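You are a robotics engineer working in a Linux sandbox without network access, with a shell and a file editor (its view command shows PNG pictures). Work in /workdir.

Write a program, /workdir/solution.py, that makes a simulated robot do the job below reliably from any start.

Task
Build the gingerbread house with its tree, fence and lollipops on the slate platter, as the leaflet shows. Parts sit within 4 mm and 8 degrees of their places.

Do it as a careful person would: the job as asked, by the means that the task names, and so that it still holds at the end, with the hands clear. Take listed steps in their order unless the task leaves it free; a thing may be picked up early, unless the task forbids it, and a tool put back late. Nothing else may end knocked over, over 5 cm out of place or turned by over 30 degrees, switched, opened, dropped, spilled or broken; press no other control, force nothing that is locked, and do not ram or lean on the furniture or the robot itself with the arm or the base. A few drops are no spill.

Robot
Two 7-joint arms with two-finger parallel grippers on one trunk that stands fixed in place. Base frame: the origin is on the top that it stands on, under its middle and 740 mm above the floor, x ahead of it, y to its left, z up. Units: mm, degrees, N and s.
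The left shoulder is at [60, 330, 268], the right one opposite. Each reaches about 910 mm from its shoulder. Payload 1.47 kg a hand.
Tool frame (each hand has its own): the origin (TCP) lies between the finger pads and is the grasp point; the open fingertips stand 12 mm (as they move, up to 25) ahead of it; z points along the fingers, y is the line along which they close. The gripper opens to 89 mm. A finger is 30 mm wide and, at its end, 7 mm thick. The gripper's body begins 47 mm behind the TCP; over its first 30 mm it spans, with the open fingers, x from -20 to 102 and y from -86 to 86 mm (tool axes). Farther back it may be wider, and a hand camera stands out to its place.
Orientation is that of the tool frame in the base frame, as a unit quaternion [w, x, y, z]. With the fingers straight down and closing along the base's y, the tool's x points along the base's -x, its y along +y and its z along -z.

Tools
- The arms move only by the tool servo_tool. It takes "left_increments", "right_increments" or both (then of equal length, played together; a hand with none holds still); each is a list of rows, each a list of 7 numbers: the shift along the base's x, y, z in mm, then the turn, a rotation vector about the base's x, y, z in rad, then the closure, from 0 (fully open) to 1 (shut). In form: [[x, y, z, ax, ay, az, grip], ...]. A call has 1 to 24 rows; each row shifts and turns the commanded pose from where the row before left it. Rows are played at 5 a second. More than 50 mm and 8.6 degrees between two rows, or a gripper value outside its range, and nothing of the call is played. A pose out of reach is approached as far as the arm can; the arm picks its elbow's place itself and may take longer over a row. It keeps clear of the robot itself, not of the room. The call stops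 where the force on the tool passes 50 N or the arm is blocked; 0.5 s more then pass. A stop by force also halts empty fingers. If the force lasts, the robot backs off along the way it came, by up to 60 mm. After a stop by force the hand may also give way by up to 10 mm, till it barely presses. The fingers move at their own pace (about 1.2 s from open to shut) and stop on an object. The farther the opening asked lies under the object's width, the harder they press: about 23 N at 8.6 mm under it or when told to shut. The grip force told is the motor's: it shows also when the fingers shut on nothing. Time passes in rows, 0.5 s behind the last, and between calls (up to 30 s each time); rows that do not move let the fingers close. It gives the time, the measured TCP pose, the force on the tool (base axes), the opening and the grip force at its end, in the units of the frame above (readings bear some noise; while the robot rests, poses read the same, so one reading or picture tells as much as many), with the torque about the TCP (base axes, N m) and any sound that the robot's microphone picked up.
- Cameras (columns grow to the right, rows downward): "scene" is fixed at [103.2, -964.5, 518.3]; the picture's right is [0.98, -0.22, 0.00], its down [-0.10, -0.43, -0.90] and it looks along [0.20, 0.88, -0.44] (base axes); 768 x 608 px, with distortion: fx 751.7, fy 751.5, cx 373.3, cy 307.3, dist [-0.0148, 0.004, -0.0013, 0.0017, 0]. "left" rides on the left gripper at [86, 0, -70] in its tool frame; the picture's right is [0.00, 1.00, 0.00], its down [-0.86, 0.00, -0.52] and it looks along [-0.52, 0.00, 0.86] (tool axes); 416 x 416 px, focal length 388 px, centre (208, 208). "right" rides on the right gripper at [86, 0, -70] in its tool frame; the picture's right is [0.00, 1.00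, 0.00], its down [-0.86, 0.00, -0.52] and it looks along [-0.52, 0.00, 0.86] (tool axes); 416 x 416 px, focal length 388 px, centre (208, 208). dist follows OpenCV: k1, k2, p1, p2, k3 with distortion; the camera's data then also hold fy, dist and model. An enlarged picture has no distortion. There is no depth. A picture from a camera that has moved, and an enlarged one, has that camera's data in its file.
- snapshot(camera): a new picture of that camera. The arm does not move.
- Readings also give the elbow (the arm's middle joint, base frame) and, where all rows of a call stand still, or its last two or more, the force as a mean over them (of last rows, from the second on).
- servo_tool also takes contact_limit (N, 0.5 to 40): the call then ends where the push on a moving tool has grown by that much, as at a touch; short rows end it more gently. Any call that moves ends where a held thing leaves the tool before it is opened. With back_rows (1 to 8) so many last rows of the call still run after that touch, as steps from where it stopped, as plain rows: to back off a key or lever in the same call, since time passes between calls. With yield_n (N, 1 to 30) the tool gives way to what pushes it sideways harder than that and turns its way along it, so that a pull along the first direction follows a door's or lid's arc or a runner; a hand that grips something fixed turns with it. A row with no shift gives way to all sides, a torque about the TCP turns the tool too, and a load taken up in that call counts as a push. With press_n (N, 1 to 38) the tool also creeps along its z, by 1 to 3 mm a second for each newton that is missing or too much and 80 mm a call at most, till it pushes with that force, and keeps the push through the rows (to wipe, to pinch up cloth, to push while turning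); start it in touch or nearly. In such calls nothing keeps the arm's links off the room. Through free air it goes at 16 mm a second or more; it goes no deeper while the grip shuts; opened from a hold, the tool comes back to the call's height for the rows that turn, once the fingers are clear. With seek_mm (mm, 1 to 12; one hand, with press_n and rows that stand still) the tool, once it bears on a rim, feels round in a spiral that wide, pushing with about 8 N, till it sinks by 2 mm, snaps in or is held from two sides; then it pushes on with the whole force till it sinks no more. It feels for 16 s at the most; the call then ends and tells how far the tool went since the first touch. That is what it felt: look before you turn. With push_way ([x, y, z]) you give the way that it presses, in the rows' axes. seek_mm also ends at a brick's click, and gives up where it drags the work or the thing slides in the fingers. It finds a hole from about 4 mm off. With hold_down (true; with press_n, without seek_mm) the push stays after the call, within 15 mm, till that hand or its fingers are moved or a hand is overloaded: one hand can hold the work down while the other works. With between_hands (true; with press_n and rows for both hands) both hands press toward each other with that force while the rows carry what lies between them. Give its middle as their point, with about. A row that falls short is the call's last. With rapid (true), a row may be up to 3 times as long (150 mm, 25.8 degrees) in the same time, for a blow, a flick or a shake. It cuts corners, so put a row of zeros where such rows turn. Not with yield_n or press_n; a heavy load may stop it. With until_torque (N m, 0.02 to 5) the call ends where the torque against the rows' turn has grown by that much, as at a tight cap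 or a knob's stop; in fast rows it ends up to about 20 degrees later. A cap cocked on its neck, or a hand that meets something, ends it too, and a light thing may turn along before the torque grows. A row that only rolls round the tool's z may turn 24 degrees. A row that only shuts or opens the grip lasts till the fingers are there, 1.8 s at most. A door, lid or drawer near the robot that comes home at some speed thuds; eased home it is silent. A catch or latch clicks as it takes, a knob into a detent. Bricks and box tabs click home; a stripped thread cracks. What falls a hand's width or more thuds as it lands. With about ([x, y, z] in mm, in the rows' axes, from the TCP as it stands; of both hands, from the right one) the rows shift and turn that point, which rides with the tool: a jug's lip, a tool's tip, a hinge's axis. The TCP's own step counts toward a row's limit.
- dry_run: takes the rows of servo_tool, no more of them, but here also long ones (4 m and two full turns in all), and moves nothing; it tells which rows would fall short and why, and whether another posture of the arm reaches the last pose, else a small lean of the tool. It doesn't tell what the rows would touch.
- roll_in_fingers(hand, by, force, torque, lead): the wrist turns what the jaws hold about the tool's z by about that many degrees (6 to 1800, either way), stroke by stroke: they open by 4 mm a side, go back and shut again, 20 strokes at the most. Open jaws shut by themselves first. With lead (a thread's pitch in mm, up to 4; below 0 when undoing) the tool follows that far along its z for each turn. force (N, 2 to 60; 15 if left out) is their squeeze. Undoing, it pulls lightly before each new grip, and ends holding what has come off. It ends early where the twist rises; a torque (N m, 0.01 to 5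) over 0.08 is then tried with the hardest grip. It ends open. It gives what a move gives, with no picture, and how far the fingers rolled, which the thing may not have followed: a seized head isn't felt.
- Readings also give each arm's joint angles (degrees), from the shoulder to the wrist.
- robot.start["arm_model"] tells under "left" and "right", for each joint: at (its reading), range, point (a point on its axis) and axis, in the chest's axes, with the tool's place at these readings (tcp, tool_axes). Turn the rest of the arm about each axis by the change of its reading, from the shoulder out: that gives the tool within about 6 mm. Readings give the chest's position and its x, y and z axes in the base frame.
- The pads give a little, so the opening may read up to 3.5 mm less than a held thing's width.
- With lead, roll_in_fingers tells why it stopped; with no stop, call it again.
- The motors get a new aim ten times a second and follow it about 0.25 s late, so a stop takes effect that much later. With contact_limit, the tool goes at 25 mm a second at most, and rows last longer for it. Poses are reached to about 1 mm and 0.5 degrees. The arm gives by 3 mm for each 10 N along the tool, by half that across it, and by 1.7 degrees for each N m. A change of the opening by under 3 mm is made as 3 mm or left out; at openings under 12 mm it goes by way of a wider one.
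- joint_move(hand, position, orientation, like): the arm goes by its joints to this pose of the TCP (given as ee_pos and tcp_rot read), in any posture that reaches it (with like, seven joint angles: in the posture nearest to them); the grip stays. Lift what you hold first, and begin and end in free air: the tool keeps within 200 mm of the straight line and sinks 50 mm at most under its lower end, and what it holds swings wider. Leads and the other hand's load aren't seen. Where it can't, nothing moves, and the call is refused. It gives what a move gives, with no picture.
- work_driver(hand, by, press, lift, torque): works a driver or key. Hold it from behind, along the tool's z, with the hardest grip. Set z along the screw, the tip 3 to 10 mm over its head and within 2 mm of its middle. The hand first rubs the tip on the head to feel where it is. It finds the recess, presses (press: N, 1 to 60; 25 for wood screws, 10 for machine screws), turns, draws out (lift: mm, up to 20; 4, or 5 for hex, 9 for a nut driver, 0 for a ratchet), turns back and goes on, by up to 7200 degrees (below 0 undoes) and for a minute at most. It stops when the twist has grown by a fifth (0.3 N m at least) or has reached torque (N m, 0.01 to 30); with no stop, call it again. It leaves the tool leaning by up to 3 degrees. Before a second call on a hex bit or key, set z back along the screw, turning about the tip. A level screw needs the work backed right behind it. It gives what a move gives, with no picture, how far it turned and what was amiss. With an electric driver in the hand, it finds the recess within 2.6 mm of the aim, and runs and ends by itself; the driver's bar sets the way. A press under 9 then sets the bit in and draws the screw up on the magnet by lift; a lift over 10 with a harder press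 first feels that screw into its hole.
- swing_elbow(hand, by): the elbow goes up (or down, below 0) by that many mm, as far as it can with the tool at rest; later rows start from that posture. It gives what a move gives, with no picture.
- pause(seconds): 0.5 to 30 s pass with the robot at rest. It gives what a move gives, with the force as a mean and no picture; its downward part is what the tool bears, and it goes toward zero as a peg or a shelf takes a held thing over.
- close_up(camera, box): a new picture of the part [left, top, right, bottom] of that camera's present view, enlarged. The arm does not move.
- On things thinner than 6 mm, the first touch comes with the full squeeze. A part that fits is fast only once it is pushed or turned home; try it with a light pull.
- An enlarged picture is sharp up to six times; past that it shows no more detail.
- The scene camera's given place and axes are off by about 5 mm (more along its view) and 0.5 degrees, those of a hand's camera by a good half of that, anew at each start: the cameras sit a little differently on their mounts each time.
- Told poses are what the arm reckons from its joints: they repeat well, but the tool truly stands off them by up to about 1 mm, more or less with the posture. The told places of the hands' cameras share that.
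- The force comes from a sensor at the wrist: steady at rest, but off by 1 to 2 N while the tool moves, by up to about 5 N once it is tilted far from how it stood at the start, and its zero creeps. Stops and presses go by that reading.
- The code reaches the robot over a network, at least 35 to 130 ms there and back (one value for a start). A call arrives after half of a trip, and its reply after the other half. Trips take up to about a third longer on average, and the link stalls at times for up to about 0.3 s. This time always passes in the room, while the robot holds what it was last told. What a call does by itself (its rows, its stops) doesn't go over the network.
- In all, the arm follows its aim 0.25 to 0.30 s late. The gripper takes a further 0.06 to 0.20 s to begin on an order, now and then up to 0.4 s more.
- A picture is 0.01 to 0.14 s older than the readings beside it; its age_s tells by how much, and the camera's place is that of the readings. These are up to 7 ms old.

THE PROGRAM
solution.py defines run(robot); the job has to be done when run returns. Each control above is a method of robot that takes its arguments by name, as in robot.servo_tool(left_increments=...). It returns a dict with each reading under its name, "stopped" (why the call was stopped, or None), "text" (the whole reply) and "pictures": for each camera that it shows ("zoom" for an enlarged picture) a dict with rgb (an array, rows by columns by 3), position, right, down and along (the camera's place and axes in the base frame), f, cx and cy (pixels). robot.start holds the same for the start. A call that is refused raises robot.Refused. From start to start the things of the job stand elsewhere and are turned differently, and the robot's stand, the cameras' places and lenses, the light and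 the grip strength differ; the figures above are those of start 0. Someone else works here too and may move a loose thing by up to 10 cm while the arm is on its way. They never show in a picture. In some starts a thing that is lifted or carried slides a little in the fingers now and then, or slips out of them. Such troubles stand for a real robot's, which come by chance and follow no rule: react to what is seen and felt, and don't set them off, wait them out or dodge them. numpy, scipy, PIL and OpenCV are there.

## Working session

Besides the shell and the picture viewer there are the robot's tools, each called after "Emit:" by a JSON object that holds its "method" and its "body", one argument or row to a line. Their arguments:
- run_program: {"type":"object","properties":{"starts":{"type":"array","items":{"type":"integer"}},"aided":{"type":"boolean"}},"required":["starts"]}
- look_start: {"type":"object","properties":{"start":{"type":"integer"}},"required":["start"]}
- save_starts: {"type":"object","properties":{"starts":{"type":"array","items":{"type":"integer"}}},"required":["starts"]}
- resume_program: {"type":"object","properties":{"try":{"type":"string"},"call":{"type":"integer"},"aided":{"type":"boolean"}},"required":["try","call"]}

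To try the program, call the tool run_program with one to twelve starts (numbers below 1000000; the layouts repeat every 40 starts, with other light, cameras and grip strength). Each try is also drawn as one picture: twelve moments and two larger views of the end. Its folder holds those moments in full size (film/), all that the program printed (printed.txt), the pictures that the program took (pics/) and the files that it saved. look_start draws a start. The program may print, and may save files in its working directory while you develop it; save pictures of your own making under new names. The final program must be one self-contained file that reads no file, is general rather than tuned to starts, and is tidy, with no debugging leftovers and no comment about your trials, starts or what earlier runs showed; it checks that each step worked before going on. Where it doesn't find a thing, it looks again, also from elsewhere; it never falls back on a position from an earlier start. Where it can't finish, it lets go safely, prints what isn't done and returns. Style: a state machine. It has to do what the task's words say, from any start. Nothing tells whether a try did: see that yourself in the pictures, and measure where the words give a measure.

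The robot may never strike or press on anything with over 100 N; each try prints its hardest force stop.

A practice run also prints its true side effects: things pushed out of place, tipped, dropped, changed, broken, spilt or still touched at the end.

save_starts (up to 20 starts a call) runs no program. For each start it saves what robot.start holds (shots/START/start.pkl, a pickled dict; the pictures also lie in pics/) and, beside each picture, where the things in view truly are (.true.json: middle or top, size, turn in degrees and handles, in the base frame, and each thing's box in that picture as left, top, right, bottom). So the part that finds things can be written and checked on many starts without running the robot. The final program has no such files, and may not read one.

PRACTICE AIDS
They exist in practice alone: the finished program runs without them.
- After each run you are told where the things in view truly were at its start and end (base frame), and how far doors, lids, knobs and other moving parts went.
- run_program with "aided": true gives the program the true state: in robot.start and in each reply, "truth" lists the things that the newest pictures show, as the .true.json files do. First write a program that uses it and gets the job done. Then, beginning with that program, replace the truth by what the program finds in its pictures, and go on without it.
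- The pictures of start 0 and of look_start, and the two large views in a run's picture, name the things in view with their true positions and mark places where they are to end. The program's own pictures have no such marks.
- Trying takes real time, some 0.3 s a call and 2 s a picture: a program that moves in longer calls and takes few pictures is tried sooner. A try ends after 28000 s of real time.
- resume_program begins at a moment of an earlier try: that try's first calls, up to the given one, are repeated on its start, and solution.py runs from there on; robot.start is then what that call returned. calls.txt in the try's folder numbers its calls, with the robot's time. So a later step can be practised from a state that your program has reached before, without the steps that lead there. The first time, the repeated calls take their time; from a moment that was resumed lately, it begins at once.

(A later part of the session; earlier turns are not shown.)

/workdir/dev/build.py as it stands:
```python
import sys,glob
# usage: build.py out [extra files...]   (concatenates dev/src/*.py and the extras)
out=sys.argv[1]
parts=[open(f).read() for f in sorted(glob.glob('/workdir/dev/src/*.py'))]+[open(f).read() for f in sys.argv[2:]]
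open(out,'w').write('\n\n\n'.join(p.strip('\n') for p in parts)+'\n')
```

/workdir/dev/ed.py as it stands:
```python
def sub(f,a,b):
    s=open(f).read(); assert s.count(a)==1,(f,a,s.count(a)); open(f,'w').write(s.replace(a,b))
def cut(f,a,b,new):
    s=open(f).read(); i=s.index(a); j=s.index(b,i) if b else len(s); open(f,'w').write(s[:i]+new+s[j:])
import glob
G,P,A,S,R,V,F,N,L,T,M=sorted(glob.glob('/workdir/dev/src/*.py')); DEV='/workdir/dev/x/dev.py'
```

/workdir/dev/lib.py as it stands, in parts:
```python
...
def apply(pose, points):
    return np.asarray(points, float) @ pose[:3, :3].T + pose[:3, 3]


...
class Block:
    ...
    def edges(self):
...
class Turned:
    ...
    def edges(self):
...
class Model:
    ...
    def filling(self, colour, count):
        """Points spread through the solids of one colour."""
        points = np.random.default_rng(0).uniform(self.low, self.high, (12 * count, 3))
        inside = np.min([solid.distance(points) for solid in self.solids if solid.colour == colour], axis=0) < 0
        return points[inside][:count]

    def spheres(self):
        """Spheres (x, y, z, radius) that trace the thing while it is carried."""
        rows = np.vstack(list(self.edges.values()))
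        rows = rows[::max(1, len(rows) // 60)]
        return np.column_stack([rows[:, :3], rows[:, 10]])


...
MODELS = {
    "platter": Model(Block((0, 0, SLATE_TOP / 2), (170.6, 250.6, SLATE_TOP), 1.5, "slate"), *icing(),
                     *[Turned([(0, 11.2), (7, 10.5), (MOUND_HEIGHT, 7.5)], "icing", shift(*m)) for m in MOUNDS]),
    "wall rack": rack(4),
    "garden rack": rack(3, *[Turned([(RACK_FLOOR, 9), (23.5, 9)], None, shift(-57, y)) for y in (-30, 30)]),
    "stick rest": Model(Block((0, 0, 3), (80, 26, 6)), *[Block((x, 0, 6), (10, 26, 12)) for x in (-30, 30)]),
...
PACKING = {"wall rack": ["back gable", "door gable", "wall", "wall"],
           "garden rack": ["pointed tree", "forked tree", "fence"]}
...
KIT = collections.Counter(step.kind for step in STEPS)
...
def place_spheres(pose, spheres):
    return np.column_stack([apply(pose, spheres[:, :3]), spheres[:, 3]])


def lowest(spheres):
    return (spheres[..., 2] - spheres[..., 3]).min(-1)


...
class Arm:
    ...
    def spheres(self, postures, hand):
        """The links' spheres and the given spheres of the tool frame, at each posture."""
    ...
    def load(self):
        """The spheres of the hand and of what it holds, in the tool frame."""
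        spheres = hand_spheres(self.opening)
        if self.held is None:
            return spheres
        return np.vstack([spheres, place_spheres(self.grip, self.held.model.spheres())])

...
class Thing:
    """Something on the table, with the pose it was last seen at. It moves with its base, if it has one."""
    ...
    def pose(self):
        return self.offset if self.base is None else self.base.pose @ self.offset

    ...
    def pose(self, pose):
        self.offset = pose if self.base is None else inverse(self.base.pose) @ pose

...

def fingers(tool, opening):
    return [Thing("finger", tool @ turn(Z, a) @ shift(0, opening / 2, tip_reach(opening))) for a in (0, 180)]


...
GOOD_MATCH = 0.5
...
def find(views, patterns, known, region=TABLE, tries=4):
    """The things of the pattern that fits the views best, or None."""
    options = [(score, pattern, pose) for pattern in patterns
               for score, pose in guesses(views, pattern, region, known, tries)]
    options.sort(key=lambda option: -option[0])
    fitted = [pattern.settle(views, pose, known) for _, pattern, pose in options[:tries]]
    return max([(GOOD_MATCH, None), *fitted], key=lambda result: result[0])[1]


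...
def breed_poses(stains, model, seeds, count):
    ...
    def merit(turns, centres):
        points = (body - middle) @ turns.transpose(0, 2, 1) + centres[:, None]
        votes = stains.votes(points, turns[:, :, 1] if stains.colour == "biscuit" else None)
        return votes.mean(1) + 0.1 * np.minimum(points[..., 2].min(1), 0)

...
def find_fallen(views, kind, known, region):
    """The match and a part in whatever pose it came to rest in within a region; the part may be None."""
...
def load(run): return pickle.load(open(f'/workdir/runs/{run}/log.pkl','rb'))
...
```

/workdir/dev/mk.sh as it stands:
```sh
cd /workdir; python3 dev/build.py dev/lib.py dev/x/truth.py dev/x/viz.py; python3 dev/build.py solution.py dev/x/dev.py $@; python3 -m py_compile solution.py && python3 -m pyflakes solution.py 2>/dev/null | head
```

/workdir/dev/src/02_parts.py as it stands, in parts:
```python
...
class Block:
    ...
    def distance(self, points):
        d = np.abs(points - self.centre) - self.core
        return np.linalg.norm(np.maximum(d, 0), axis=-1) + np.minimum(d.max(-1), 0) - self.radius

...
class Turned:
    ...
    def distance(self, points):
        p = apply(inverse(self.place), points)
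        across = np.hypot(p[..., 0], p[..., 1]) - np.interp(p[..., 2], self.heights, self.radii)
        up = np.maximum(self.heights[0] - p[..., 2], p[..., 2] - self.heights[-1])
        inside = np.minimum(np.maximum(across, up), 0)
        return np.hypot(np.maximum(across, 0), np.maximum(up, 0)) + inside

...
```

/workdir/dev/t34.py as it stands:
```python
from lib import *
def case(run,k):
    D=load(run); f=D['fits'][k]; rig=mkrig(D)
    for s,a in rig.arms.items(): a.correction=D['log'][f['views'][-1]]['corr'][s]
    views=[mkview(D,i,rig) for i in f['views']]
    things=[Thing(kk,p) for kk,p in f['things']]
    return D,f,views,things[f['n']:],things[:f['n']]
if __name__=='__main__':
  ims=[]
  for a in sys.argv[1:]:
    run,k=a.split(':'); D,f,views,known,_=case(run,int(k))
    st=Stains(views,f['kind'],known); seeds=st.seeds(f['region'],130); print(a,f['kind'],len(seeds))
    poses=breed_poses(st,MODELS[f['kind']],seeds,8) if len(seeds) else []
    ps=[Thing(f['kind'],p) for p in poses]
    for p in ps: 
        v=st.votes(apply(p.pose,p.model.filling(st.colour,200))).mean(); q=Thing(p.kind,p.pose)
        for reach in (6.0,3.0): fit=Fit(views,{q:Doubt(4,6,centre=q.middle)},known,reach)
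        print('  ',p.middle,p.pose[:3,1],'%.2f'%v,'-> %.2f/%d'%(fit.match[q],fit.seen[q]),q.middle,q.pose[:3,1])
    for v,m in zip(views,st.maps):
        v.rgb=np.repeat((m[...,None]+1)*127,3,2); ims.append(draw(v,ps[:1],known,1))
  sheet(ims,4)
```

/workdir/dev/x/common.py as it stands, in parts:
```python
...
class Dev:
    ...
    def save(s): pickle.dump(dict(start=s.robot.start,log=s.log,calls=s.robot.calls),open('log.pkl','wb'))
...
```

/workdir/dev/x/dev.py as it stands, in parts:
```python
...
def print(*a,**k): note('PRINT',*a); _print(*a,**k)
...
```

```bash
cd /workdir/dev; cat > t68.py <<'EOF'
from t34 import *
np.set_printoptions(precision=1,suppress=True,linewidth=200)
for run in ['043_start19','044_start17','046_start23']:
    D=load(run); th=[Thing(k,p) for k,p,s in D['log'][30]['things']]
    for t in th:
        if t.kind=='lollipop': print(run,t.middle,[(o.kind,round(float(o.distance(t.pose[None,:3,3])[0]),1),o.pose[:3,3]) for o in th if o is not t and o.distance(t.pose[None,:3,3])[0]<12])
EOF
python3 t68.py; sed -n 165,272p src/02_parts.py
```

```text
043_start19 [ 176.6 -175.9    6.7] []
043_start19 [ 381.5 -319.6    8.7] [('garden rack', 2.4, array([ 427.3, -297.9,   -0. ]))]
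044_start17 [ 490.1 -217.8    6.7] [('lollipop', -9.4, array([ 499.4, -231.2,    9.3]))]
044_start17 [ 490.1 -217.9    6.7] [('lollipop', -9.4, array([ 499.5, -231.1,    9.3]))]
046_start23 [ 223.2 -444.6    7.3] []
046_start23 [ 335.8 -538.4   11.1] [('garden rack', 3.7, array([ 390.3, -536.4,    0. ]))]
RACK_FLOOR = 8.0
RACK_PITCH = 38.0
ROOF_PITCH = 35.0
BALL_RADIUS = 9.5
STEM_LENGTH = 42.5
HOUSE = np.array([18.0, 45.0, SLATE_TOP])
TREE = np.array([35.0, -78.4, SLATE_TOP])
FENCE = np.array([-52.1, -75.2, SLATE_TOP])
MOUNDS = [np.array([-64.0, y, SLATE_TOP]) for y in (85.0, 5.0)]
MOUND_HEIGHT = 12.0


def icing():
    """The piped beads: a channel and two end stops for each biscuit that stands on the slate."""
    def bead(at, dx, dy, size_x, size_y):
        return Block(at + (dx, dy, 3.2), (size_x, size_y, 6.9), 3.0, "icing")

    beads = []
    for s in (-1, 1):
        for wall in (HOUSE + 36 * Y, HOUSE - 36 * Y):
            beads += [bead(wall, 0, 6.7 * s, 54.5, 6.9), bead(wall, 54.0 * s, 0, 6.9, 14.3)]
        beads += [bead(FENCE, 6.7 * s, 0, 6.9, 60.4), bead(FENCE, 0, 39.0 * s, 14.3, 6.9)]
        beads += [bead(TREE, 6.7 * s, y, 6.9, 16.1) for y in (-16, 16)]
        beads.append(bead(TREE, 0, 32.0 * s, 14.3, 6.9))
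    return beads


def rack(channels, *others):
    rails = [Block((RACK_PITCH * (1.5 - i) + 7 * s, 0, 12.5), (6, 114, 9)) for i in range(channels) for s in (-1, 1)]
    return Model(Block((0, 0, RACK_FLOOR / 2), (145, 124, RACK_FLOOR), 0.5, "wood"), *rails, *others)


GABLE = [(30.6, 0), (32.4, 4), (32.4, 29), (39.6, 29), (39.6, 4), (41.4, 0), (50, 0), (50, 37),
         (51.3, 42), (59.2, 53.3), (54.2, 56.9), (49.9, 52.3), (0, 87)]
BRANCHES = [(28, 0), (28, 8), (18, 24), (22.5, 24), (13, 43), (16.7, 43)]
STRIPES = [-50, *np.linspace(-44.55, 44.55, 12), 50]
GUMDROP = Turned([(3, 8), (13, 7.8), (18, 4.5)], "gumdrop", turn(X, -90))

MODELS = {
    "platter": Model(Block((0, 0, SLATE_TOP / 2), (170.6, 250.6, SLATE_TOP), 1.5, "slate"), *icing(),
                     *[Turned([(0, 11.2), (7, 10.5), (MOUND_HEIGHT, 7.5)], "icing", shift(*m)) for m in MOUNDS]),
    "wall rack": rack(4),
    "garden rack": rack(3, *[Turned([(RACK_FLOOR, 9), (23.5, 9)], None, shift(-57, y)) for y in (-30, 30)]),
    "stick rest": Model(Block((0, 0, 3), (80, 26, 6)), *[Block((x, 0, 6), (10, 26, 12)) for x in (-30, 30)]),
    "wall": Model(Biscuit([(50, 0), (50, 56), (41.4, 56), (39.6, 52), (39.6, 27), (32.4, 27), (32.4, 52),
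                           (30.6, 56)])),
    "door gable": Model(Biscuit([(6, 36.5), (11, 28.4), (11, 0)] + GABLE)),
    "back gable": Model(Biscuit(GABLE)),
    "forked tree": Model(Biscuit(BRANCHES + [(9.4, 58), (5.5, 58), (3.7, 54), (3.7, 29)])),
    "pointed tree": Model(Biscuit([(3.7, 31), (3.7, 4), (5.5, 0)] + BRANCHES + [(1.6, 74)])),
    "fence": Model(Biscuit([(35, 0), (35, 28), (28, 35), (21, 28), (14, 35), (7, 28), (0, 35)])),
    "roof": Model(Biscuit([(54, -29.5), (54, 29.5)]), GUMDROP),
    "candy stick": Model(*[Turned([(a, 6), (b, 6)], colour)
                           for a, b, colour in zip(STRIPES, STRIPES[1:], itertools.cycle(("white", "candy")))]),
    "lollipop": Model(Block((0, 0, 0), [2 * BALL_RADIUS] * 3, BALL_RADIUS, "candy"),
                      Turned([(-STEM_LENGTH, 1.0), (2 - STEM_LENGTH, 2.25), (-BALL_RADIUS, 2.25)], "white")),
    "leaflet": Model(Block((0, 0, 163), (2, 420, 326), 0.0, "paper")),
    "trunk": Model(Turned([(0, 57), (85, 57)]), Block((-28, 0, 97), (196, 52, 28)),
                   Turned([(0, 20), (900, 20)], None, shift(-10, 0, 105) @ turn(Y, -17))),
    "arm foot": Model(Turned([(0, 64), (12, 64)])),
    "finger": Model(Block((0, 3.6, -23), (31, 8, 47)), Block((0, 9, -36), (20, 10, 48))),
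}


def roof_place(side):
    """The roof panel on the left (1) or right (-1) slope, its eave near the gables' hooks."""
    return shift(*(HOUSE + 87 * Z)) @ turn(X, -side * ROOF_PITCH) @ shift(0, side * 31.0, 3) @ turn(X, 90)


ACROSS = turn(Z, 90)
FLIPS = [np.eye(4), turn(Z, 180)]


def look_alikes(kind):
    """The turns, the first of them none, that leave a part's outline nearly as it is."""
    if kind in ("wall", "fence"):
        return [np.eye(4), shift(z=MODELS[kind].high[2]) @ turn(Y, 180)]
    return FLIPS if kind == "roof" else [np.eye(4)]


# How the kit is packed: the biscuits of each rack, channel by channel.
PACKING = {"wall rack": ["back gable", "door gable", "wall", "wall"],
           "garden rack": ["pointed tree", "forked tree", "fence"]}
CHANNELS = [shift(RACK_PITCH * (1.5 - i), 0, RACK_FLOOR) @ ACROSS for i in range(4)]


class Step:
    """A step of the leaflet: a kind of part, its pose on the platter and the height it is let down from."""

    def __init__(self, name, kind, pose, height):
        self.name, self.kind, self.pose, self.height = name, kind, pose, height


STEPS = [
    Step("right wall", "wall", shift(*(HOUSE - 36 * Y)), 13),
    Step("left wall", "wall", shift(*(HOUSE + 36 * Y)), 13),
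    Step("back gable", "back gable", shift(*(HOUSE + 36 * X)) @ ACROSS, 63),
    Step("door gable", "door gable", shift(*(HOUSE - 36 * X)) @ ACROSS, 63),
    Step("left roof", "roof", roof_place(1), 14),
    Step("right roof", "roof", roof_place(-1), 14),
    Step("candy stick", "candy stick", shift(*(HOUSE + 94.5 * Z)) @ turn(Y, 90), 14),
    Step("forked tree", "forked tree", shift(*TREE) @ ACROSS, 13),
    Step("pointed tree", "pointed tree", shift(*TREE), 65),
    Step("fence", "fence", shift(*FENCE) @ ACROSS, 13),
    Step("left lollipop", "lollipop", shift(*(MOUNDS[0] + STEM_LENGTH * Z)), 19),
    Step("right lollipop", "lollipop", shift(*(MOUNDS[1] + STEM_LENGTH * Z)), 19),
]
KIT = collections.Counter(step.kind for step in STEPS)
```

```bash
cd /workdir/dev; for r in 043_start19 046_start23 044_start17; do echo == $r; grep -n -i "lolli" ../runs/$r/notes.txt | cut -c1-190 | head -24; done; cat n.sh; cat vf.py | head -30
```

```text
== 043_start19
110: 422  725 == left lollipop right cost 3.3 width 19 
111: 428  739    fit#55 [109] lollipo m0.87/94 [0.2 0.3 0.1] [0.1 0.1 0.5] 
114: 440  758    fit#56 [110, 111] P m0.87/416 [ 0.2 -0.3] | lollipo m0.68/74 [-0.3 -0.1 -0.6] [-0.  0.  0.] 
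116: 445  763    fit#57 [112, 113] P m0.87/410 [0.  0.1] | lollipo m0.58/71 [ 0.2 -0.2  0.3] [ 0.  0. -0.] 
118: 450  771    fit#58 [114, 115] P m0.90/390 [-0.1 -0. ] | lollipo m0.67/66 [-1.8  0.1  1.9] [ 0.  0. -0.] 
120: 455  803    fit#59 [114, 115, 116] P m0.90/470 [-0.3 -0.2] | lollipo m0.73/105 [-0.3 -0.1  0.2] [ 0. -0.  0.] 
123: 463  812    fit#60 [117, 118] P m0.93/441 [ 0.1 -0.3] | lollipo m0.90/112 [-3.2 -1.6  0.1] [ 4.6 -9.   0. ] 
125: 465  814 PRINT left lollipop: the right arm fell short: None
129: 482  848 == left lollipop right cost 1.6 width 19 
130: 488  862    fit#64 [123] lollipo m0.73/80 [ 0.  -0.6  0. ] [-0.  0. -0.] 
133: 499  879    fit#65 [124, 125] P m0.88/415 [-0.3  0. ] | lollipo m0.68/66 [ 0.2  0.4 -1.1] [ 0. -0.  0.] 
135: 504  884    fit#66 [126, 127] P m0.88/417 [0.  0.1] | lollipo m0.58/70 [ 0.2 -0.2  0.1] [ 0.  0. -0.] 
137: 509  890    fit#67 [128, 129] P m0.88/407 [-0.1  0. ] | lollipo m0.62/68 [0.1 0.2 0. ] [-0.  0.  0.] 
139: 514  895    fit#68 [130, 131] P m0.87/403 [ 0.1 -0. ] | lollipo m0.69/68 [-0.1 -0.  -0.1] [-0.  0.  0.] 
141: 519  903    fit#69 [132, 133] P m0.85/388 [-0.1  0. ] | lollipo m0.64/63 [-0.   0.1  0.3] [-0. -0. -0.] 
144: 528  914    fit#70 [134, 135] P m0.84/478 [0.3 0.1] | lollipo m0.82/103 [-1.8 -3.  -0. ] [ 8.6 -5.1  0. ] 
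146: 540  931    fit#71 [136, 137] P m0.84/488 [-0.  -0.1] | lollipo m0.88/106 [0.7 0.  0.3] [-0.1  1.9 -0. ] 
149: 540  931 == right lollipop right cost 4.4 width 4 RELAY
150: 547  960    fit#72 [138] lollipo m0.89/76 [-0.   1.8  0. ] [ 0.  -0.   0.7] 
153: 559  990 == right lollipop left cost 1.9 width 19 
154: 565  999    fit#73 [139] lollipo m0.72/83 [-1.7 -1.8 -0.1] [ 0.  -0.  -0.8] 
157: 576 1018    fit#74 [140, 141] P m0.85/365 [-0.2  0.7] | lollipo m0.79/77 [-1.3  0.3  2.2] [-0. -0. -0.] 
159: 581 1023    fit#75 [142, 143] P m0.87/356 [-0.2  0.1] | lollipo m0.73/78 [ 0.   0.  -0.3] [ 0. -0.  0.] 
161: 586 1028    fit#76 [144, 145] P m0.86/358 [0.  0.1] | lollipo m0.73/78 [ 0.  -0.1 -0. ] [-0.  0. -0.] 
== 046_start23
1:   0    0 DROPS {'right wall': 0.75, 'candy stick': 0.62, 'forked tree': 0.37, 'fence': 0.46, 'left lollipop': 0.3}
216: 714 1230    fit#102 [161, 162] lollipo m0.25/50 [-0.7 -0.1 -0.6] [-1.1 -0.6  0.4] 
242: 803 1384 == left lollipop right cost 1.9 width 19 
243: 810 1397    fit#114 [182] lollipo m0.90/81 [1.3 2.2 0. ] [-0.1  0.  -0.6] 
246: 817 1408 PRINT left lollipop: the part has left the fingers
250: 836 1447    fit#118 [183, 184, 185, 186] lollipo m0.73/362 [ 0.1 -0.6  0. ] [ 0.   0.  -0.6] 
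251: 836 1447    fallen#119 lollipop (array([ 146.5, -314.4,    6.6]), array([0.9, 0.5, 0. ]), array([ 0.5, -0.8,  0.2])) cpu 4
252: 836 1447    TRUTH off 144 orange lollipop [225.0, -445.0, 6.0] tilt 80
255: 836 1447 == left lollipop right cost 5.3 width 19 RELAY
256: 840 1483    fit#120 [187] lollipo m0.93/78 [0.1 0.8 0. ] [-0.   0.   1.3] 
258: 842 1488 PRINT left lollipop: the fingers did not get to the part
263: 857 1518 == left lollipop right cost 9.2 width 19 RELAY
264: 861 1554    fit#124 [192] lollipo m0.88/75 [-0.4 -0.3  0. ] [0.1 0.1 0.3] 
267: 872 1578 == left lollipop right cost 1.8 width 19 
268: 876 1583    fit#125 [193] lollipo m0.69/83 [-3.8  2.6  0. ] [-0.1  0.2 -5.1] 
271: 888 1604    fit#126 [194, 195] P m0.75/345 [-0.3 -1.5] | lollipo m0.72/62 [ 1.1  0.5 -1.7] [ 0. -0.  0.] 
273: 893 1609    fit#127 [196, 197] P m0.78/336 [ 0.  -0.2] | lollipo m0.68/60 [-0.1  0.5  0.2] [-0. -0. -0.] 
275: 898 1616    fit#128 [198, 199] P m0.75/311 [-0.2 -0.3] | lollipo m0.77/62 [ 0.2 -0.1 -0.3] [-0. -0. -0.] 
278: 907 1627    fit#129 [200, 201] P m0.76/426 [0.1 0.1] | lollipo m0.79/118 [-0.9 -1.3  0.2] [ 3.6 -2.6  0. ] 
281: 907 1627 == right lollipop right cost 11.8 width 19 RELAY
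282: 915 1674    fit#130 [202] lollipo m0.95/93 [ 0.6 -0.1  0.1] [0.2 0.2 2.2] 
285: 933 1704 == right lollipop right cost 2.5 width 19 
286: 939 1714    fit#131 [203] lollipo m0.94/82 [-0.4 -2.4  0. ] [ 0.   0.  -0.6] 
289: 953 1739    fit#132 [204, 205] P m0.87/310 [0.1 0.2] | lollipo m0.81/76 [-0.8 -0.4 -0.2] [-0.  0.  0.] 
== 044_start17
1:   0    0 DROPS {'left roof': 0.12, 'candy stick': 0.38, 'forked tree': 0.59, 'fence': 0.59, 'right lollipop': 0.79}
55: 215  404    TRUTH off 122 orange lollipop [494.0, -340.0, 6.0] tilt 80
77: 281  540    TRUTH off 123 orange lollipop [494.0, -340.0, 6.0] tilt 80
103: 369  682    TRUTH off 123 orange lollipop [494.0, -340.0, 6.0] tilt 80
124: 432  787    TRUTH off 122 orange lollipop [494.0, -340.0, 6.0] tilt 80
155: 535  955    TRUTH off 123 orange lollipop [494.0, -340.0, 6.0] tilt 80
166: 572 1016 == left lollipop right cost 2.3 width 19 
167: 578 1028    fit#82 [137] lollipo m0.93/80 [-2.   0.9  0. ] [0.1 0.1 0. ] 
170: 590 1051    fit#83 [138, 139] P m0.87/421 [0.9 0.1] | lollipo m0.68/59 [-0.1 -0.6 -1.4] [-0.  0.  0.] 
172: 595 1057    fit#84 [140, 141] P m0.85/411 [ 0. -0.] | lollipo m0.60/54 [ 0.3 -0.1 -0.5] [-0. -0. -0.] 
174: 600 1065    fit#85 [142, 143] P m0.84/358 [0.  0.1] | lollipo m0.63/56 [ 0.1 -0.5  0.1] [ 0.  0. -0.] 
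177: 608 1076    fit#86 [144, 145] P m0.86/513 [-0.1  0. ] | lollipo m0.81/117 [1.  0.1 0.3] [-0.3  2.7  0. ] 
179: 608 1076 == right lollipop right cost 2.9 width 19 
180: 615 1089    fit#87 [146] lollipo m0.00/92 [0. 0. 0.] [0. 0. 0.] 
181: 615 1089 PRINT right lollipop: the part is not where it was
185: 628 1119    fit#91 [147, 148, 149, 150] lollipo m0.00/368 [0. 0. 0.] [0. 0. 0.] 
186: 628 1119    fit#92 [147, 148, 149, 150] lollipo m0.98/377 [-0.1 -0.  -0. ] [ 0.   0.  -0.3] 
187: 628 1119    fallen#93 lollipop (array([ 495.4, -342.4,    6.6]), array([1. , 0.2, 0. ]), array([ 0.2, -1. ,  0.2])) cpu 4
188: 628 1119 == right lollipop right cost 1.9 width 19 
189: 632 1135    fit#94 [151] lollipo m0.96/92 [-0.9  1.8  0. ] [ 0.1  0.  -0.1] 
192: 639 1149 PRINT right lollipop: the part has left the fingers
196: 656 1183    fit#98 [152, 153, 154, 155] lollipo m0.92/372 [-0.4  0.3 -0. ] [-0.   0.  -0.1] 
197: 656 1183    fallen#99 lollipop (array([ 273.8, -191.5,    6.6]), array([ 1. , -0.1,  0. ]), array([-0.1, -1. ,  0.2])) cpu 5
199: 656 1183    TRUTH off 266 orange lollipop [494.0, -340.0, 6.0] tilt 80
#!/bin/sh
# brief notes: n.sh RUN
grep -v "fit#\|stem margin\| align  cpu\|pick open\|insert open" /workdir/runs/$1/notes.txt | sed 's/np.float64//g; s/array//g; s/  */ /g' | cut -c1-${2:-150}
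from lib import *
# vf.py RUN SCALE COLS fit numbers...
D=load(sys.argv[1]); rig=mkrig(D); ims=[]
for n in map(int,sys.argv[4:]):
    F=D['fits'][n]; T=[Thing(k,p) for k,p in F['things']]
    for i,p in zip(F['views'],F['poses']):
        v=mkview(D,i,rig); v.pose=p
        ims.append(draw(v,T[:F["n"]],T,float(sys.argv[2]),'#%d %d %s'%(n,i,v.name)))
sheet(ims,int(sys.argv[3]))
```

```bash
cd /workdir/dev; grep -n '"biscuit" in\|"biscuit" not in\|filling(' src/*.py | cut -c1-170; sed -n 120,160p src/02_parts.py; python3 vf.py 043_start19 1.5 2 72 && python3 vf.py 046_start23 1.5 1 130 && cp m1.png m2.png && python3 vf.py 043_start19 1.5 1 72 && python3 -c "
from PIL import Image
a,b=Image.open('m1.png'),Image.open('m2.png'); c=Image.new('RGB',(a.width+b.width,a.height)); c.paste(a,(0,0)); c.paste(b,(a.width,0)); c.save('m1.png')"
```

```text
src/02_parts.py:149:    def filling(self, colour, count):
src/08_find.py:151:        self.colour = "biscuit" if "biscuit" in MODELS[kind].edges else "candy"
src/08_find.py:192:    body = model.filling(stains.colour, 48)
src/08_find.py:224:    if "biscuit" not in part.model.edges:
src/08_find.py:251:        body = apply(part.pose, part.model.filling(stains.colour, 200))
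src/09_plan.py:43:    body, found = thing.model.filling("biscuit", 1500), []
src/09_plan.py:59:    middle, found = thing.model.filling("biscuit", 500).mean(0) * Z, []
src/09_plan.py:82:    if "biscuit" in thing.model.edges:
src/10_stock.py:194:        elif "biscuit" in part.model.edges:
src/11_machine.py:342:        if "biscuit" in MODELS[step.kind].edges:
src/11_machine.py:408:        alike = [thing for thing in table.parts() if all("biscuit" in t.model.edges for t in (thing, part))]
        outs = np.cross(Y, ways)
        depth = self.HALF_THICKNESS - self.BEVEL
        rows = []
        for i, (a, t, out) in enumerate(zip(corners, ways, outs)):
            for c in along_line(a, corners[(i + 1) % len(corners)], 2.5):
                for side in (-Y, Y):
                    rows.append(edge(c - self.BEVEL * out + depth * side, t, out + side, 45, self.BEVEL))
            if dot(ways[i - 1], out) > 0.1:
                middle, spread = unit(out + outs[i - 1]), angle_between(out, outs[i - 1]) / 2
                c = a - middle * self.BEVEL / np.cos(np.radians(min(spread, 60)))
                rows += [edge(c + y * Y, Y, middle, spread, self.BEVEL) for y in (-1.5, 0, 1.5)]
        return rows


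class Model:
    """The solids of one thing in its own frame."""

    def __init__(self, *solids):
        self.solids = solids
        bounds = np.vstack([solid.bounds for solid in solids])
        self.low, self.high = bounds.min(0), bounds.max(0)
        self.edges = {}
        for solid in solids:
            if solid.colour:
                self.edges[solid.colour] = np.array([*self.edges.get(solid.colour, []), *solid.edges()])

    def distance(self, points):
        return np.min([solid.distance(points) for solid in self.solids], axis=0)

    def filling(self, colour, count):
        """Points spread through the solids of one colour."""
        points = np.random.default_rng(0).uniform(self.low, self.high, (12 * count, 3))
        inside = np.min([solid.distance(points) for solid in self.solids if solid.colour == colour], axis=0) < 0
        return points[inside][:count]

    def spheres(self):
        """Spheres (x, y, z, radius) that trace the thing while it is carried."""
        rows = np.vstack(list(self.edges.values()))
        rows = rows[::max(1, len(rows) // 60)]
        return np.column_stack([rows[:, :3], rows[:, 10]])
```

View /workdir/dev/m1.png

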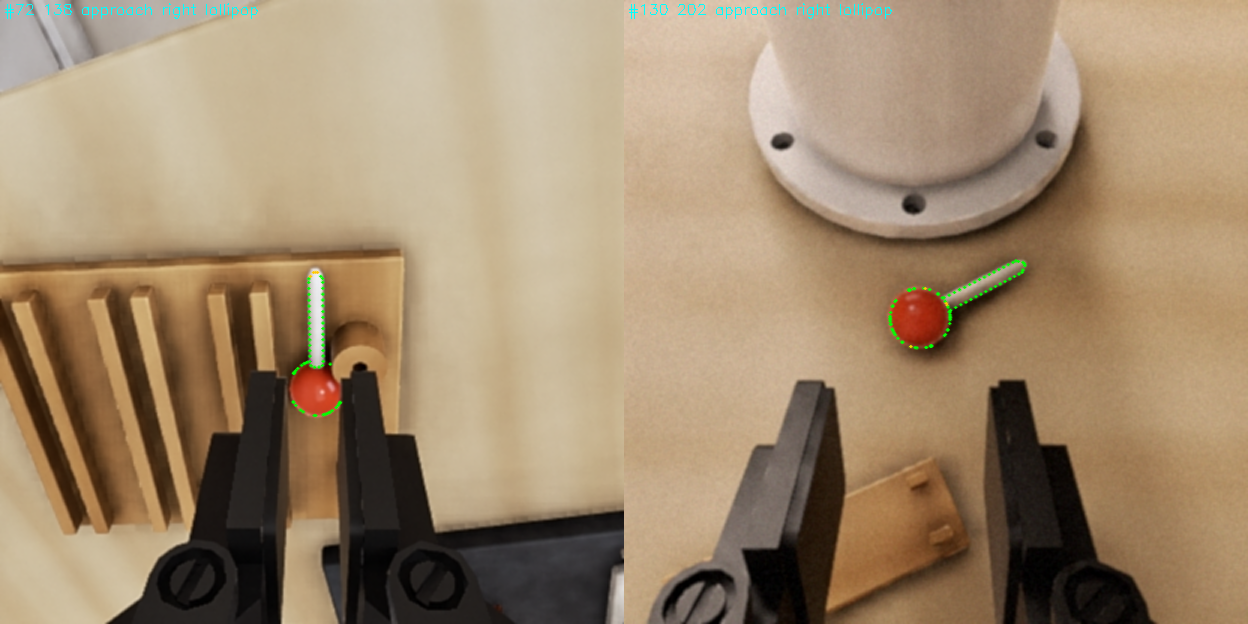

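```bash
cd /workdir; ls shots | tr '\n' ' '; python3 - <<'EOF'
import json,glob,os
for s in sorted(os.listdir('shots'),key=int):
    seen={}
    for f in glob.glob('shots/%s/pics/*.true.json'%s):
        d=json.load(open(f)); d=d if isinstance(d,list) else d.get('things',d)
        for t in d:
            if 'lolli' in t['name'] and 'holder' not in t['name']: seen[t['name']]=(t.get('centre'),t.get('tilt'))
    print(s,seen)
EOF
```

```text
0 1 10 11 12 13 14 15 16 17 18 19 2 20 21 22 23 24 25 26 27 28 29 3 4 40 41 42 43 44 45 46 47 48 49 5 50 51 52 53 54 55 56 57 58 59 6 7 8 9 0 {'orange lollipop': ([217.0, -240.0, 6.0], 80)}
1 {'orange lollipop': ([268.0, -310.0, 6.0], 80)}
2 {'orange lollipop': ([423.0, -70.0, 6.0], 80)}
3 {'orange lollipop': ([238.0, -361.0, 6.0], 80)}
4 {'orange lollipop': ([474.0, -234.0, 6.0], 80)}
5 {'orange lollipop': ([223.0, -392.0, 6.0], 80)}
6 {'orange lollipop': ([223.0, -384.0, 6.0], 80)}
7 {'orange lollipop': ([204.0, -428.0, 6.0], 80)}
8 {'orange lollipop': ([499.0, -357.0, 6.0], 80)}
9 {'orange lollipop': ([100.0, -85.0, 6.0], 80)}
10 {'orange lollipop': ([241.0, -366.0, 6.0], 80)}
11 {'orange lollipop': ([112.0, -214.0, 6.0], 80)}
12 {'orange lollipop': ([166.0, -317.0, 6.0], 80)}
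13 {'orange lollipop': ([418.0, -286.0, 10.0], 93)}
14 {'orange lollipop': ([164.0, -589.0, 6.0], 80)}
15 {'orange lollipop': ([415.0, -353.0, 6.0], 80)}
16 {'orange lollipop': ([126.0, -257.0, 6.0], 80)}
17 {'orange lollipop': ([489.0, -217.0, 6.0], 80)}
18 {'orange lollipop': ([264.0, -649.0, 6.0], 80)}
19 {'orange lollipop': ([177.0, -176.0, 6.0], 80)}
20 {'orange lollipop': ([486.0, -110.0, 6.0], 80)}
21 {'orange lollipop': ([270.0, -395.0, 6.0], 80)}
22 {'orange lollipop': ([447.0, -641.0, 6.0], 80)}
23 {'orange lollipop': ([225.0, -445.0, 6.0], 80)}
24 {'orange lollipop': ([269.0, -190.0, 6.0], 80)}
25 {'orange lollipop': ([143.0, -123.0, 6.0], 80)}
26 {'orange lollipop': ([432.0, 5.0, 6.0], 80)}
27 {'orange lollipop': ([509.0, -385.0, 6.0], 80)}
28 {'orange lollipop': ([570.0, -591.0, 6.0], 80)}
29 {'orange lollipop': ([65.0, -5.0, 6.0], 80)}
40 {'orange lollipop': ([217.0, -240.0, 6.0], 80)}
41 {'orange lollipop': ([268.0, -310.0, 6.0], 80)}
42 {'orange lollipop': ([423.0, -70.0, 6.0], 80)}
43 {'orange lollipop': ([238.0, -361.0, 6.0], 80)}
44 {'orange lollipop': ([474.0, -234.0, 6.0], 80)}
45 {'orange lollipop': ([223.0, -392.0, 6.0], 80)}
46 {'orange lollipop': ([222.0, -384.0, 6.0], 80)}
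47 {'orange lollipop': ([204.0, -428.0, 6.0], 80)}
48 {'orange lollipop': ([499.0, -357.0, 6.0], 80)}
49 {'orange lollipop': ([100.0, -85.0, 6.0], 80)}
50 {'orange lollipop': ([241.0, -366.0, 6.0], 80)}
51 {'orange lollipop': ([112.0, -214.0, 6.0], 80)}
52 {'orange lollipop': ([166.0, -317.0, 6.0], 80)}
53 {'orange lollipop': ([418.0, -286.0, 10.0], 93)}
54 {'orange lollipop': ([164.0, -589.0, 6.0], 80)}
55 {'orange lollipop': ([415.0, -353.0, 6.0], 80)}
56 {'orange lollipop': ([127.0, -257.0, 6.0], 80)}
57 {'orange lollipop': ([489.0, -217.0, 6.0], 80)}
58 {'orange lollipop': ([264.0, -649.0, 6.0], 80)}
59 {'orange lollipop': ([177.0, -176.0, 6.0], 80)}
```

```bash
cd /workdir; python3 - <<'EOF'
import json,glob,os
for s in sorted(os.listdir('shots'),key=int)[:30]:
    seen=set()
    for f in glob.glob('shots/%s/pics/*.true.json'%s):
        d=json.load(open(f)); d=d if isinstance(d,list) else d.get('things',d)
        for t in d:
            if ('lolli' in t['name'] or 'stick' in t['name'] or 'roof' in t['name']) and t.get('centre'): seen.add((t['name'][:11],tuple(t.get('centre')),t.get('tilt')))
    print(s,[x for x in sorted(seen) if 'lolli' in x[0] or 'orange' in x[0] or 'red' in x[0]], [(x[0][:5],x[1][2],x[2]) for x in seen if not ('lolli' in x[0] or 'orange' in x[0] or 'red' in x[0])])
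EOF
```

```text
0 [('orange loll', (217.0, -240.0, 6.0), 80), ('orange loll', (489.0, -454.0, 6.0), 78)] [('ginge', 11.0, 0), ('strip', 12.0, 0), ('stick', 6.0, 0), ('ginge', 11.0, 0)]
1 [('orange loll', (268.0, -310.0, 6.0), 80), ('orange loll', (395.0, -414.0, 10.0), 92)] [('ginge', 11.0, 0), ('ginge', 11.0, 0), ('strip', 12.0, 0)]
2 [('orange loll', (135.0, 46.0, 6.0), 80), ('orange loll', (423.0, -70.0, 6.0), 80)] [('ginge', 11.0, 0), ('ginge', 11.0, 0), ('strip', 12.0, 0)]
3 [('orange loll', (111.0, -98.0, 6.0), 80), ('orange loll', (238.0, -361.0, 6.0), 80)] [('ginge', 11.0, 0), ('strip', 12.0, 0), ('ginge', 11.0, 0)]
4 [('orange loll', (314.0, -418.0, 6.0), 80), ('orange loll', (474.0, -234.0, 6.0), 80)] [('strip', 12.0, 0), ('ginge', 11.0, 0), ('stick', 6.0, 0)]
5 [('orange loll', (223.0, -392.0, 6.0), 80), ('orange loll', (310.0, -436.0, 6.0), 80)] [('ginge', 11.0, 0), ('stick', 6.0, 0), ('ginge', 11.0, 0), ('strip', 12.0, 0)]
6 [('orange loll', (223.0, -384.0, 6.0), 80), ('orange loll', (482.0, 4.0, 6.0), 80)] [('ginge', 11.0, 0), ('ginge', 11.0, 0), ('strip', 12.0, 0)]
7 [('orange loll', (204.0, -428.0, 6.0), 80), ('orange loll', (327.0, -422.0, 6.0), 80)] [('ginge', 11.0, 0), ('ginge', 11.0, 0), ('strip', 12.0, 0), ('stick', 6.0, 0)]
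8 [('orange loll', (178.0, -307.0, 6.0), 80), ('orange loll', (499.0, -357.0, 6.0), 80)] [('ginge', 11.0, 0), ('strip', 12.0, 0)]
9 [('orange loll', (100.0, -85.0, 6.0), 80), ('orange loll', (465.0, -88.0, 6.0), 80)] [('strip', 12.0, 0), ('ginge', 11.0, 0), ('ginge', 11.0, 0)]
10 [('orange loll', (241.0, -366.0, 6.0), 80), ('orange loll', (266.0, -199.0, 6.0), 80)] [('strip', 12.0, 0), ('ginge', 11.0, 0), ('ginge', 11.0, 0)]
11 [('orange loll', (112.0, -214.0, 6.0), 80), ('orange loll', (159.0, -152.0, 6.0), 80)] [('ginge', 11.0, 0), ('strip', 12.0, 0), ('ginge', 11.0, 0)]
12 [('orange loll', (166.0, -317.0, 6.0), 80), ('orange loll', (248.0, -432.0, 6.0), 80)] [('ginge', 11.0, 0), ('strip', 12.0, 0)]
13 [('orange loll', (176.0, -161.0, 6.0), 80), ('orange loll', (418.0, -286.0, 10.0), 93)] [('strip', 12.0, 0), ('ginge', 11.0, 0), ('ginge', 11.0, 0)]
14 [('orange loll', (164.0, -589.0, 6.0), 80), ('orange loll', (195.0, -402.0, 6.0), 80)] [('ginge', 11.0, 0), ('strip', 12.0, 0), ('ginge', 11.0, 0)]
15 [('orange loll', (415.0, -353.0, 6.0), 80), ('orange loll', (492.0, -400.0, 6.0), 80)] [('ginge', 11.0, 0), ('ginge', 11.0, 0)]
16 [('orange loll', (126.0, -257.0, 6.0), 80), ('orange loll', (152.0, -140.0, 6.0), 80)] [('ginge', 11.0, 0), ('strip', 12.0, 0), ('ginge', 11.0, 0)]
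17 [('orange loll', (489.0, -217.0, 6.0), 80), ('orange loll', (494.0, -340.0, 6.0), 80)] [('strip', 12.0, 0), ('ginge', 11.0, 0), ('ginge', 11.0, 0)]
18 [('orange loll', (264.0, -649.0, 6.0), 80), ('orange loll', (348.0, -449.0, 6.0), 80)] [('strip', 12.0, 0), ('ginge', 11.0, 0), ('ginge', 11.0, 0)]
19 [('orange loll', (177.0, -176.0, 6.0), 80), ('orange loll', (380.0, -319.0, 15.0), 80)] [('ginge', 11.0, 0), ('strip', 12.0, 0), ('ginge', 11.0, 0)]
20 [('orange loll', (94.0, -24.0, 6.0), 80), ('orange loll', (486.0, -110.0, 6.0), 80)] [('ginge', 11.0, 0), ('strip', 12.0, 0), ('ginge', 11.0, 0)]
21 [('orange loll', (153.0, -438.0, 6.0), 80), ('orange loll', (270.0, -395.0, 6.0), 80)] [('ginge', 11.0, 0), ('ginge', 11.0, 0), ('strip', 12.0, 0)]
22 [('orange loll', (148.0, -473.0, 6.0), 80), ('orange loll', (447.0, -641.0, 6.0), 80)] [('ginge', 11.0, 0), ('ginge', 11.0, 0), ('strip', 12.0, 0)]
23 [('orange loll', (225.0, -445.0, 6.0), 80), ('orange loll', (337.0, -537.0, 14.0), 80)] [('strip', 12.0, 0), ('ginge', 11.0, 0), ('ginge', 11.0, 0)]
24 [('orange loll', (269.0, -190.0, 6.0), 80), ('orange loll', (520.0, -385.0, 6.0), 80)] [('ginge', 11.0, 0), ('ginge', 11.0, 0), ('strip', 12.0, 0)]
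25 [('orange loll', (143.0, -123.0, 6.0), 80), ('orange loll', (406.0, -366.0, 16.0), 114)] [('ginge', 11.0, 0), ('strip', 12.0, 0), ('ginge', 11.0, 0)]
26 [('orange loll', (75.0, -4.0, 6.0), 80), ('orange loll', (432.0, 5.0, 6.0), 80)] [('ginge', 11.0, 0), ('ginge', 11.0, 0), ('strip', 12.0, 0)]
27 [('orange loll', (272.0, -68.0, 6.0), 80), ('orange loll', (509.0, -385.0, 6.0), 80)] [('ginge', 11.0, 0), ('strip', 12.0, 0), ('ginge', 11.0, 0)]
28 [('orange loll', (160.0, -405.0, 6.0), 80), ('orange loll', (570.0, -591.0, 6.0), 80)] [('strip', 12.0, 0), ('ginge', 11.0, 0), ('ginge', 11.0, 0)]
29 [('orange loll', (65.0, -5.0, 6.0), 80), ('orange loll', (461.0, -242.0, 6.0), 80)] [('ginge', 11.0, 0), ('strip', 12.0, 0), ('ginge', 11.0, 0)]
```

```bash
cd /workdir/dev; cat > e91.py <<'EOF'
from ed import *
sub(P,'''                self.edges[solid.colour] = np.array([*self.edges.get(solid.colour, []), *solid.edges()])
''','''                self.edges[solid.colour] = np.array([*self.edges.get(solid.colour, []), *solid.edges()])
        self.is_biscuit = "biscuit" in self.edges
        self.colour = "biscuit" if self.is_biscuit else "candy"    # of a part of the kit
''')
sub(P,'''    def filling(self, colour, count):
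        """Points spread through the solids of one colour."""''','''    def filling(self, count):
        """Points spread through the solids of a part's colour."""''')
sub(P,'if solid.colour == colour], axis=0)','if solid.colour == self.colour], axis=0)')
sub(N,'''self.colour = "biscuit" if "biscuit" in MODELS[kind].edges else "candy"''','''self.colour = MODELS[kind].colour''')
sub(N,'model.filling(stains.colour, 48)','model.filling(48)')
sub(N,'turns[:, :, 1] if stains.colour == "biscuit" else None','turns[:, :, 1] if model.is_biscuit else None')
sub(N,'if "biscuit" not in part.model.edges:','if not part.model.is_biscuit:')
sub(N,'''        body = apply(part.pose, part.model.filling(stains.colour, 200))
        sunk = np.min([body[:, 2]] + [thing.distance(body) for thing in known], axis=0) < -1.5
        if fit.match[part] > most and fit.seen[part] > 60 and sunk.mean() < 0.05:
''','''        if fit.match[part] > most and fit.seen[part] > 60 and not clashes(part, known):
''')
sub(N,'''    return max([(GOOD_MATCH, None), *fitted], key=lambda result: result[0])[1]
''','''    fitted = [(match, things) for match, things in fitted if things[0].kind not in KIT or not clashes(things[0], known)]
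    return max([(GOOD_MATCH, None), *fitted], key=lambda result: result[0])[1]
''')
sub(S,'''def fingers(tool, opening):''','''def clashes(part, things):
    """Whether a part would be sunk into the table, the platter, a rack or another part."""
    body = apply(part.pose, part.model.filling(200))
    gaps = [thing.distance(body) for thing in things if thing.kind in ("platter", *PACKING, *KIT)]
    return (np.min([body[:, 2], *gaps], axis=0) < -1.5).mean() > 0.06


def fingers(tool, opening):''')
sub(L,'thing.model.filling("biscuit", 1500)','thing.model.filling(1500)')
sub(L,'thing.model.filling("biscuit", 500)','thing.model.filling(500)')
sub(L,'if "biscuit" in thing.model.edges:','if thing.model.is_biscuit:')
sub(T,'elif "biscuit" in part.model.edges:','elif part.model.is_biscuit:')
sub(M,'if "biscuit" in MODELS[step.kind].edges:','if MODELS[step.kind].is_biscuit:')
sub(M,'if all("biscuit" in t.model.edges for t in (thing, part))]','if thing.model.is_biscuit and part.model.is_biscuit]')
EOF
PYTHONPATH=. python3 e91.py; sh mk.sh; cat > t69.py <<'EOF'
from t34 import *
import glob,os,time
np.set_printoptions(precision=1,suppress=True,linewidth=200)
for run in sys.argv[1:]:
    D=load(run)
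    for k,f in enumerate(D['fits']):
        if f['state']=='fallen' and f['n']:
            D,f,views,known,(old,)=case(run,k)
            for v,p in zip(views,f['poses']): v.pose=p
            m,p=find_fallen(views,f['kind'],known,f['region'])
            d=np.linalg.norm(p.middle-old.middle) if p else -1
            print(run,k,f['kind'],'%.2f'%m,'d %.1f'%d,'<<<<' if d<0 or d>2 else '',flush=True)
EOF
(python3 t69.py 048_start57 048_start40 048_start41 048_start44 048_start67 048_start68 > o1.txt 2>&1 &) ; python3 t69.py 047_start15 047_start17 047_start24 047_start25 047_start27 047_start28 > o2.txt 2>&1; sleep 20; cat o1.txt o2.txt | awk '{printf "%s; ", $0} END{print ""}'
```

```text
048_start57 7 wall 0.79 d 0.0 ; 048_start57 16 wall 0.79 d 0.0 ; 048_start57 21 wall 0.90 d 0.0 ; 048_start57 34 back gable 0.92 d 0.0 ; 048_start57 46 door gable 0.79 d 0.0 ; 048_start57 56 roof 0.87 d 0.0 ; 048_start57 68 roof 0.99 d 14.1 <<<<; 048_start57 85 pointed tree 0.53 d 0.0 ; 048_start57 89 forked tree 0.50 d -1.0 <<<<; 048_start40 33 roof 0.92 d 0.0 ; 048_start40 62 fence 0.68 d 0.0 ; 048_start40 78 lollipop 0.94 d 0.0 ; 048_start40 84 lollipop 0.94 d 0.0 ; 048_start41 9 wall 0.97 d 0.0 ; 048_start41 32 door gable 0.91 d 0.0 ; 048_start41 42 roof 0.95 d 0.0 ; 048_start41 54 roof 0.98 d 13.5 <<<<; 048_start41 60 roof 0.98 d 14.0 <<<<; 048_start41 75 forked tree 0.86 d 0.0 ; 048_start41 90 fence 0.84 d 0.0 ; 048_start44 27 roof 0.89 d 0.0 ; 048_start44 37 roof 0.80 d 0.0 ; 048_start44 47 candy stick 0.82 d 0.0 ; 048_start44 57 forked tree 0.72 d 0.0 ; 048_start44 68 pointed tree 0.88 d 0.0 ; 048_start44 84 lollipop 0.96 d 0.0 ; 048_start44 98 lollipop 0.94 d 0.0 ; 048_start67 7 wall 0.98 d 0.0 ; 048_start67 27 door gable 0.69 d 0.0 ; 048_start67 43 roof 0.98 d 0.0 ; 048_start67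 75 lollipop 0.94 d 0.0 ; 048_start67 85 lollipop 0.94 d 0.0 ; 048_start67 96 lollipop 0.89 d 0.0 ; 048_start67 106 lollipop 0.91 d 0.0 ; 048_start68 12 wall 0.97 d 0.0 ; 048_start68 47 forked tree 0.85 d 0.0 ; 048_start68 68 lollipop 0.97 d 0.0 ; 047_start15 22 door gable 0.74 d 0.0 ; 047_start15 33 roof 0.87 d 0.0 ; 047_start15 58 pointed tree 0.84 d 0.0 ; 047_start15 63 pointed tree 0.94 d 0.0 ; 047_start15 78 lollipop 0.89 d 0.0 ; 047_start15 91 lollipop 0.90 d 0.0 ; 047_start15 97 lollipop 0.98 d 0.0 ; 047_start17 28 roof 0.99 d 13.3 <<<<; 047_start24 7 wall 0.70 d 0.0 ; 047_start24 16 wall 0.81 d 0.0 ; 047_start24 24 wall 0.94 d 0.0 ; 047_start24 29 door gable 0.59 d 0.0 ; 047_start24 53 door gable 0.74 d 0.0 ; 047_start24 76 candy stick 0.84 d 0.0 ; 047_start24 91 pointed tree 0.75 d 0.0 ; 047_start24 106 fence 0.76 d 0.0 ; 047_start24 117 lollipop 0.94 d 0.0 ; 047_start25 7 wall 0.74 d 0.0 ; 047_start25 17 wall 0.80 d 0.0 ; 047_start25 38 roof 0.93 d 15.1 <<<<; 047_start25 50 roof 0.95 d 16.0 <<<<; 047_start25 61 candy stick 0.78 d 0.0 ; 047_start25 66 candy stick 0.84 d 0.0 ; 047_start25 76 forked tree 0.88 d 0.0 ; 047_start25 81 forked tree 0.93 d 0.0 ; 047_start25 93 pointed tree 0.87 d 0.0 ; 047_start25 103 fence 0.73 d 0.0 ; 047_start25 114 lollipop 0.86 d 0.0 ; 047_start25 127 lollipop 0.93 d 0.0 ; 047_start25 133 lollipop 0.90 d 0.0 ; 047_start27 13 wall 0.98 d 0.0 ; 047_start27 25 back gable 0.95 d 0.0 ; 047_start27 41 roof 0.87 d 0.0 ; 047_start27 51 roof 0.93 d 0.0 ; 047_start27 64 roof 0.90 d 0.0 ; 047_start27 77 roof 0.89 d 0.0 ; 047_start27 92 forked tree 0.90 d 0.0 ; 047_start27 103 pointed tree 0.81 d 0.0 ; 047_start27 114 fence 0.81 d 0.0 ; 047_start27 131 lollipop 0.88 d 0.0 ; 047_start28 12 wall 0.87 d 0.0 ; 047_start28 16 wall 0.91 d 0.0 ; 047_start28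 37 roof 0.85 d 0.0 ; 047_start28 47 roof 0.92 d 15.0 <<<<; 047_start28 52 roof 0.92 d 14.9 <<<<; 047_start28 63 candy stick 0.83 d 0.0 ; 
```

```bash
cd /workdir/dev; cat > e92.py <<'EOF'
from ed import *
cut(S,'def clashes(','def fingers(','''def clashes(part, things):
    """Whether a part would be sunk into the table, the platter, a rack or another part."""
    body, sunk = apply(part.pose, part.model.filling(200)), False
    for thing in things:
        sunk |= thing.kind in ("platter", *PACKING, *KIT) and thing.distance(body) < -1.5
    return np.mean(sunk) > 0.06 or lowest(place_spheres(part.pose, part.model.spheres())) < -3


''')
EOF
PYTHONPATH=. python3 e92.py; sh mk.sh; sed -i "s/if f\['state'\]=='fallen' and f\['n'\]:/if f['state']=='fallen' and f['n'] and (f['kind']=='roof' or k==89):/" t69.py; (python3 t69.py 048_start57 048_start41 048_start44  > o1.txt 2>&1 &) ; python3 t69.py 047_start17 047_start25 047_start28 > o2.txt 2>&1; sleep 15; cat o1.txt o2.txt | awk '{printf "%s; ", $0} END{print ""}'; cat x/exp13.py
```

```text
048_start57 56 roof 0.87 d 0.0 ; 048_start57 68 roof 0.98 d 0.0 ; 048_start57 89 forked tree 0.50 d -1.0 <<<<; 048_start41 42 roof 0.95 d 0.0 ; 048_start41 54 roof 0.97 d 0.0 ; 048_start41 60 roof 0.98 d 0.0 ; 048_start44 27 roof 0.89 d 0.0 ; 048_start44 37 roof 0.80 d 0.0 ; 047_start17 28 roof 0.99 d 0.0 ; 047_start25 38 roof 0.93 d 0.0 ; 047_start25 50 roof 0.94 d 0.0 ; 047_start28 37 roof 0.85 d 0.0 ; 047_start28 47 roof 0.91 d 0.0 ; 047_start28 52 roof 0.91 d 0.0 ; 
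def experiment(B):
    rng=np.random.default_rng(int(abs(sum(B.rig.robot.start['left_ee_pos']))*10)+SEED)
    DROPS.update({s.name:rng.uniform(0,0.9) for s in STEPS if rng.uniform()<0.45})
    note('DROPS',{k:round(v,2) for k,v in DROPS.items()}); B.run()
SEED=2
```

```bash
cd /workdir/dev; sh mk.sh dev/x/exp13.py; python3 -m py_compile ../solution.py && tail -8 ../solution.py
```

```text
Builder.review=review


def experiment(B):
    rng=np.random.default_rng(int(abs(sum(B.rig.robot.start['left_ee_pos']))*10)+SEED)
    DROPS.update({s.name:rng.uniform(0,0.9) for s in STEPS if rng.uniform()<0.45})
    note('DROPS',{k:round(v,2) for k,v in DROPS.items()}); B.run()
SEED=2
```

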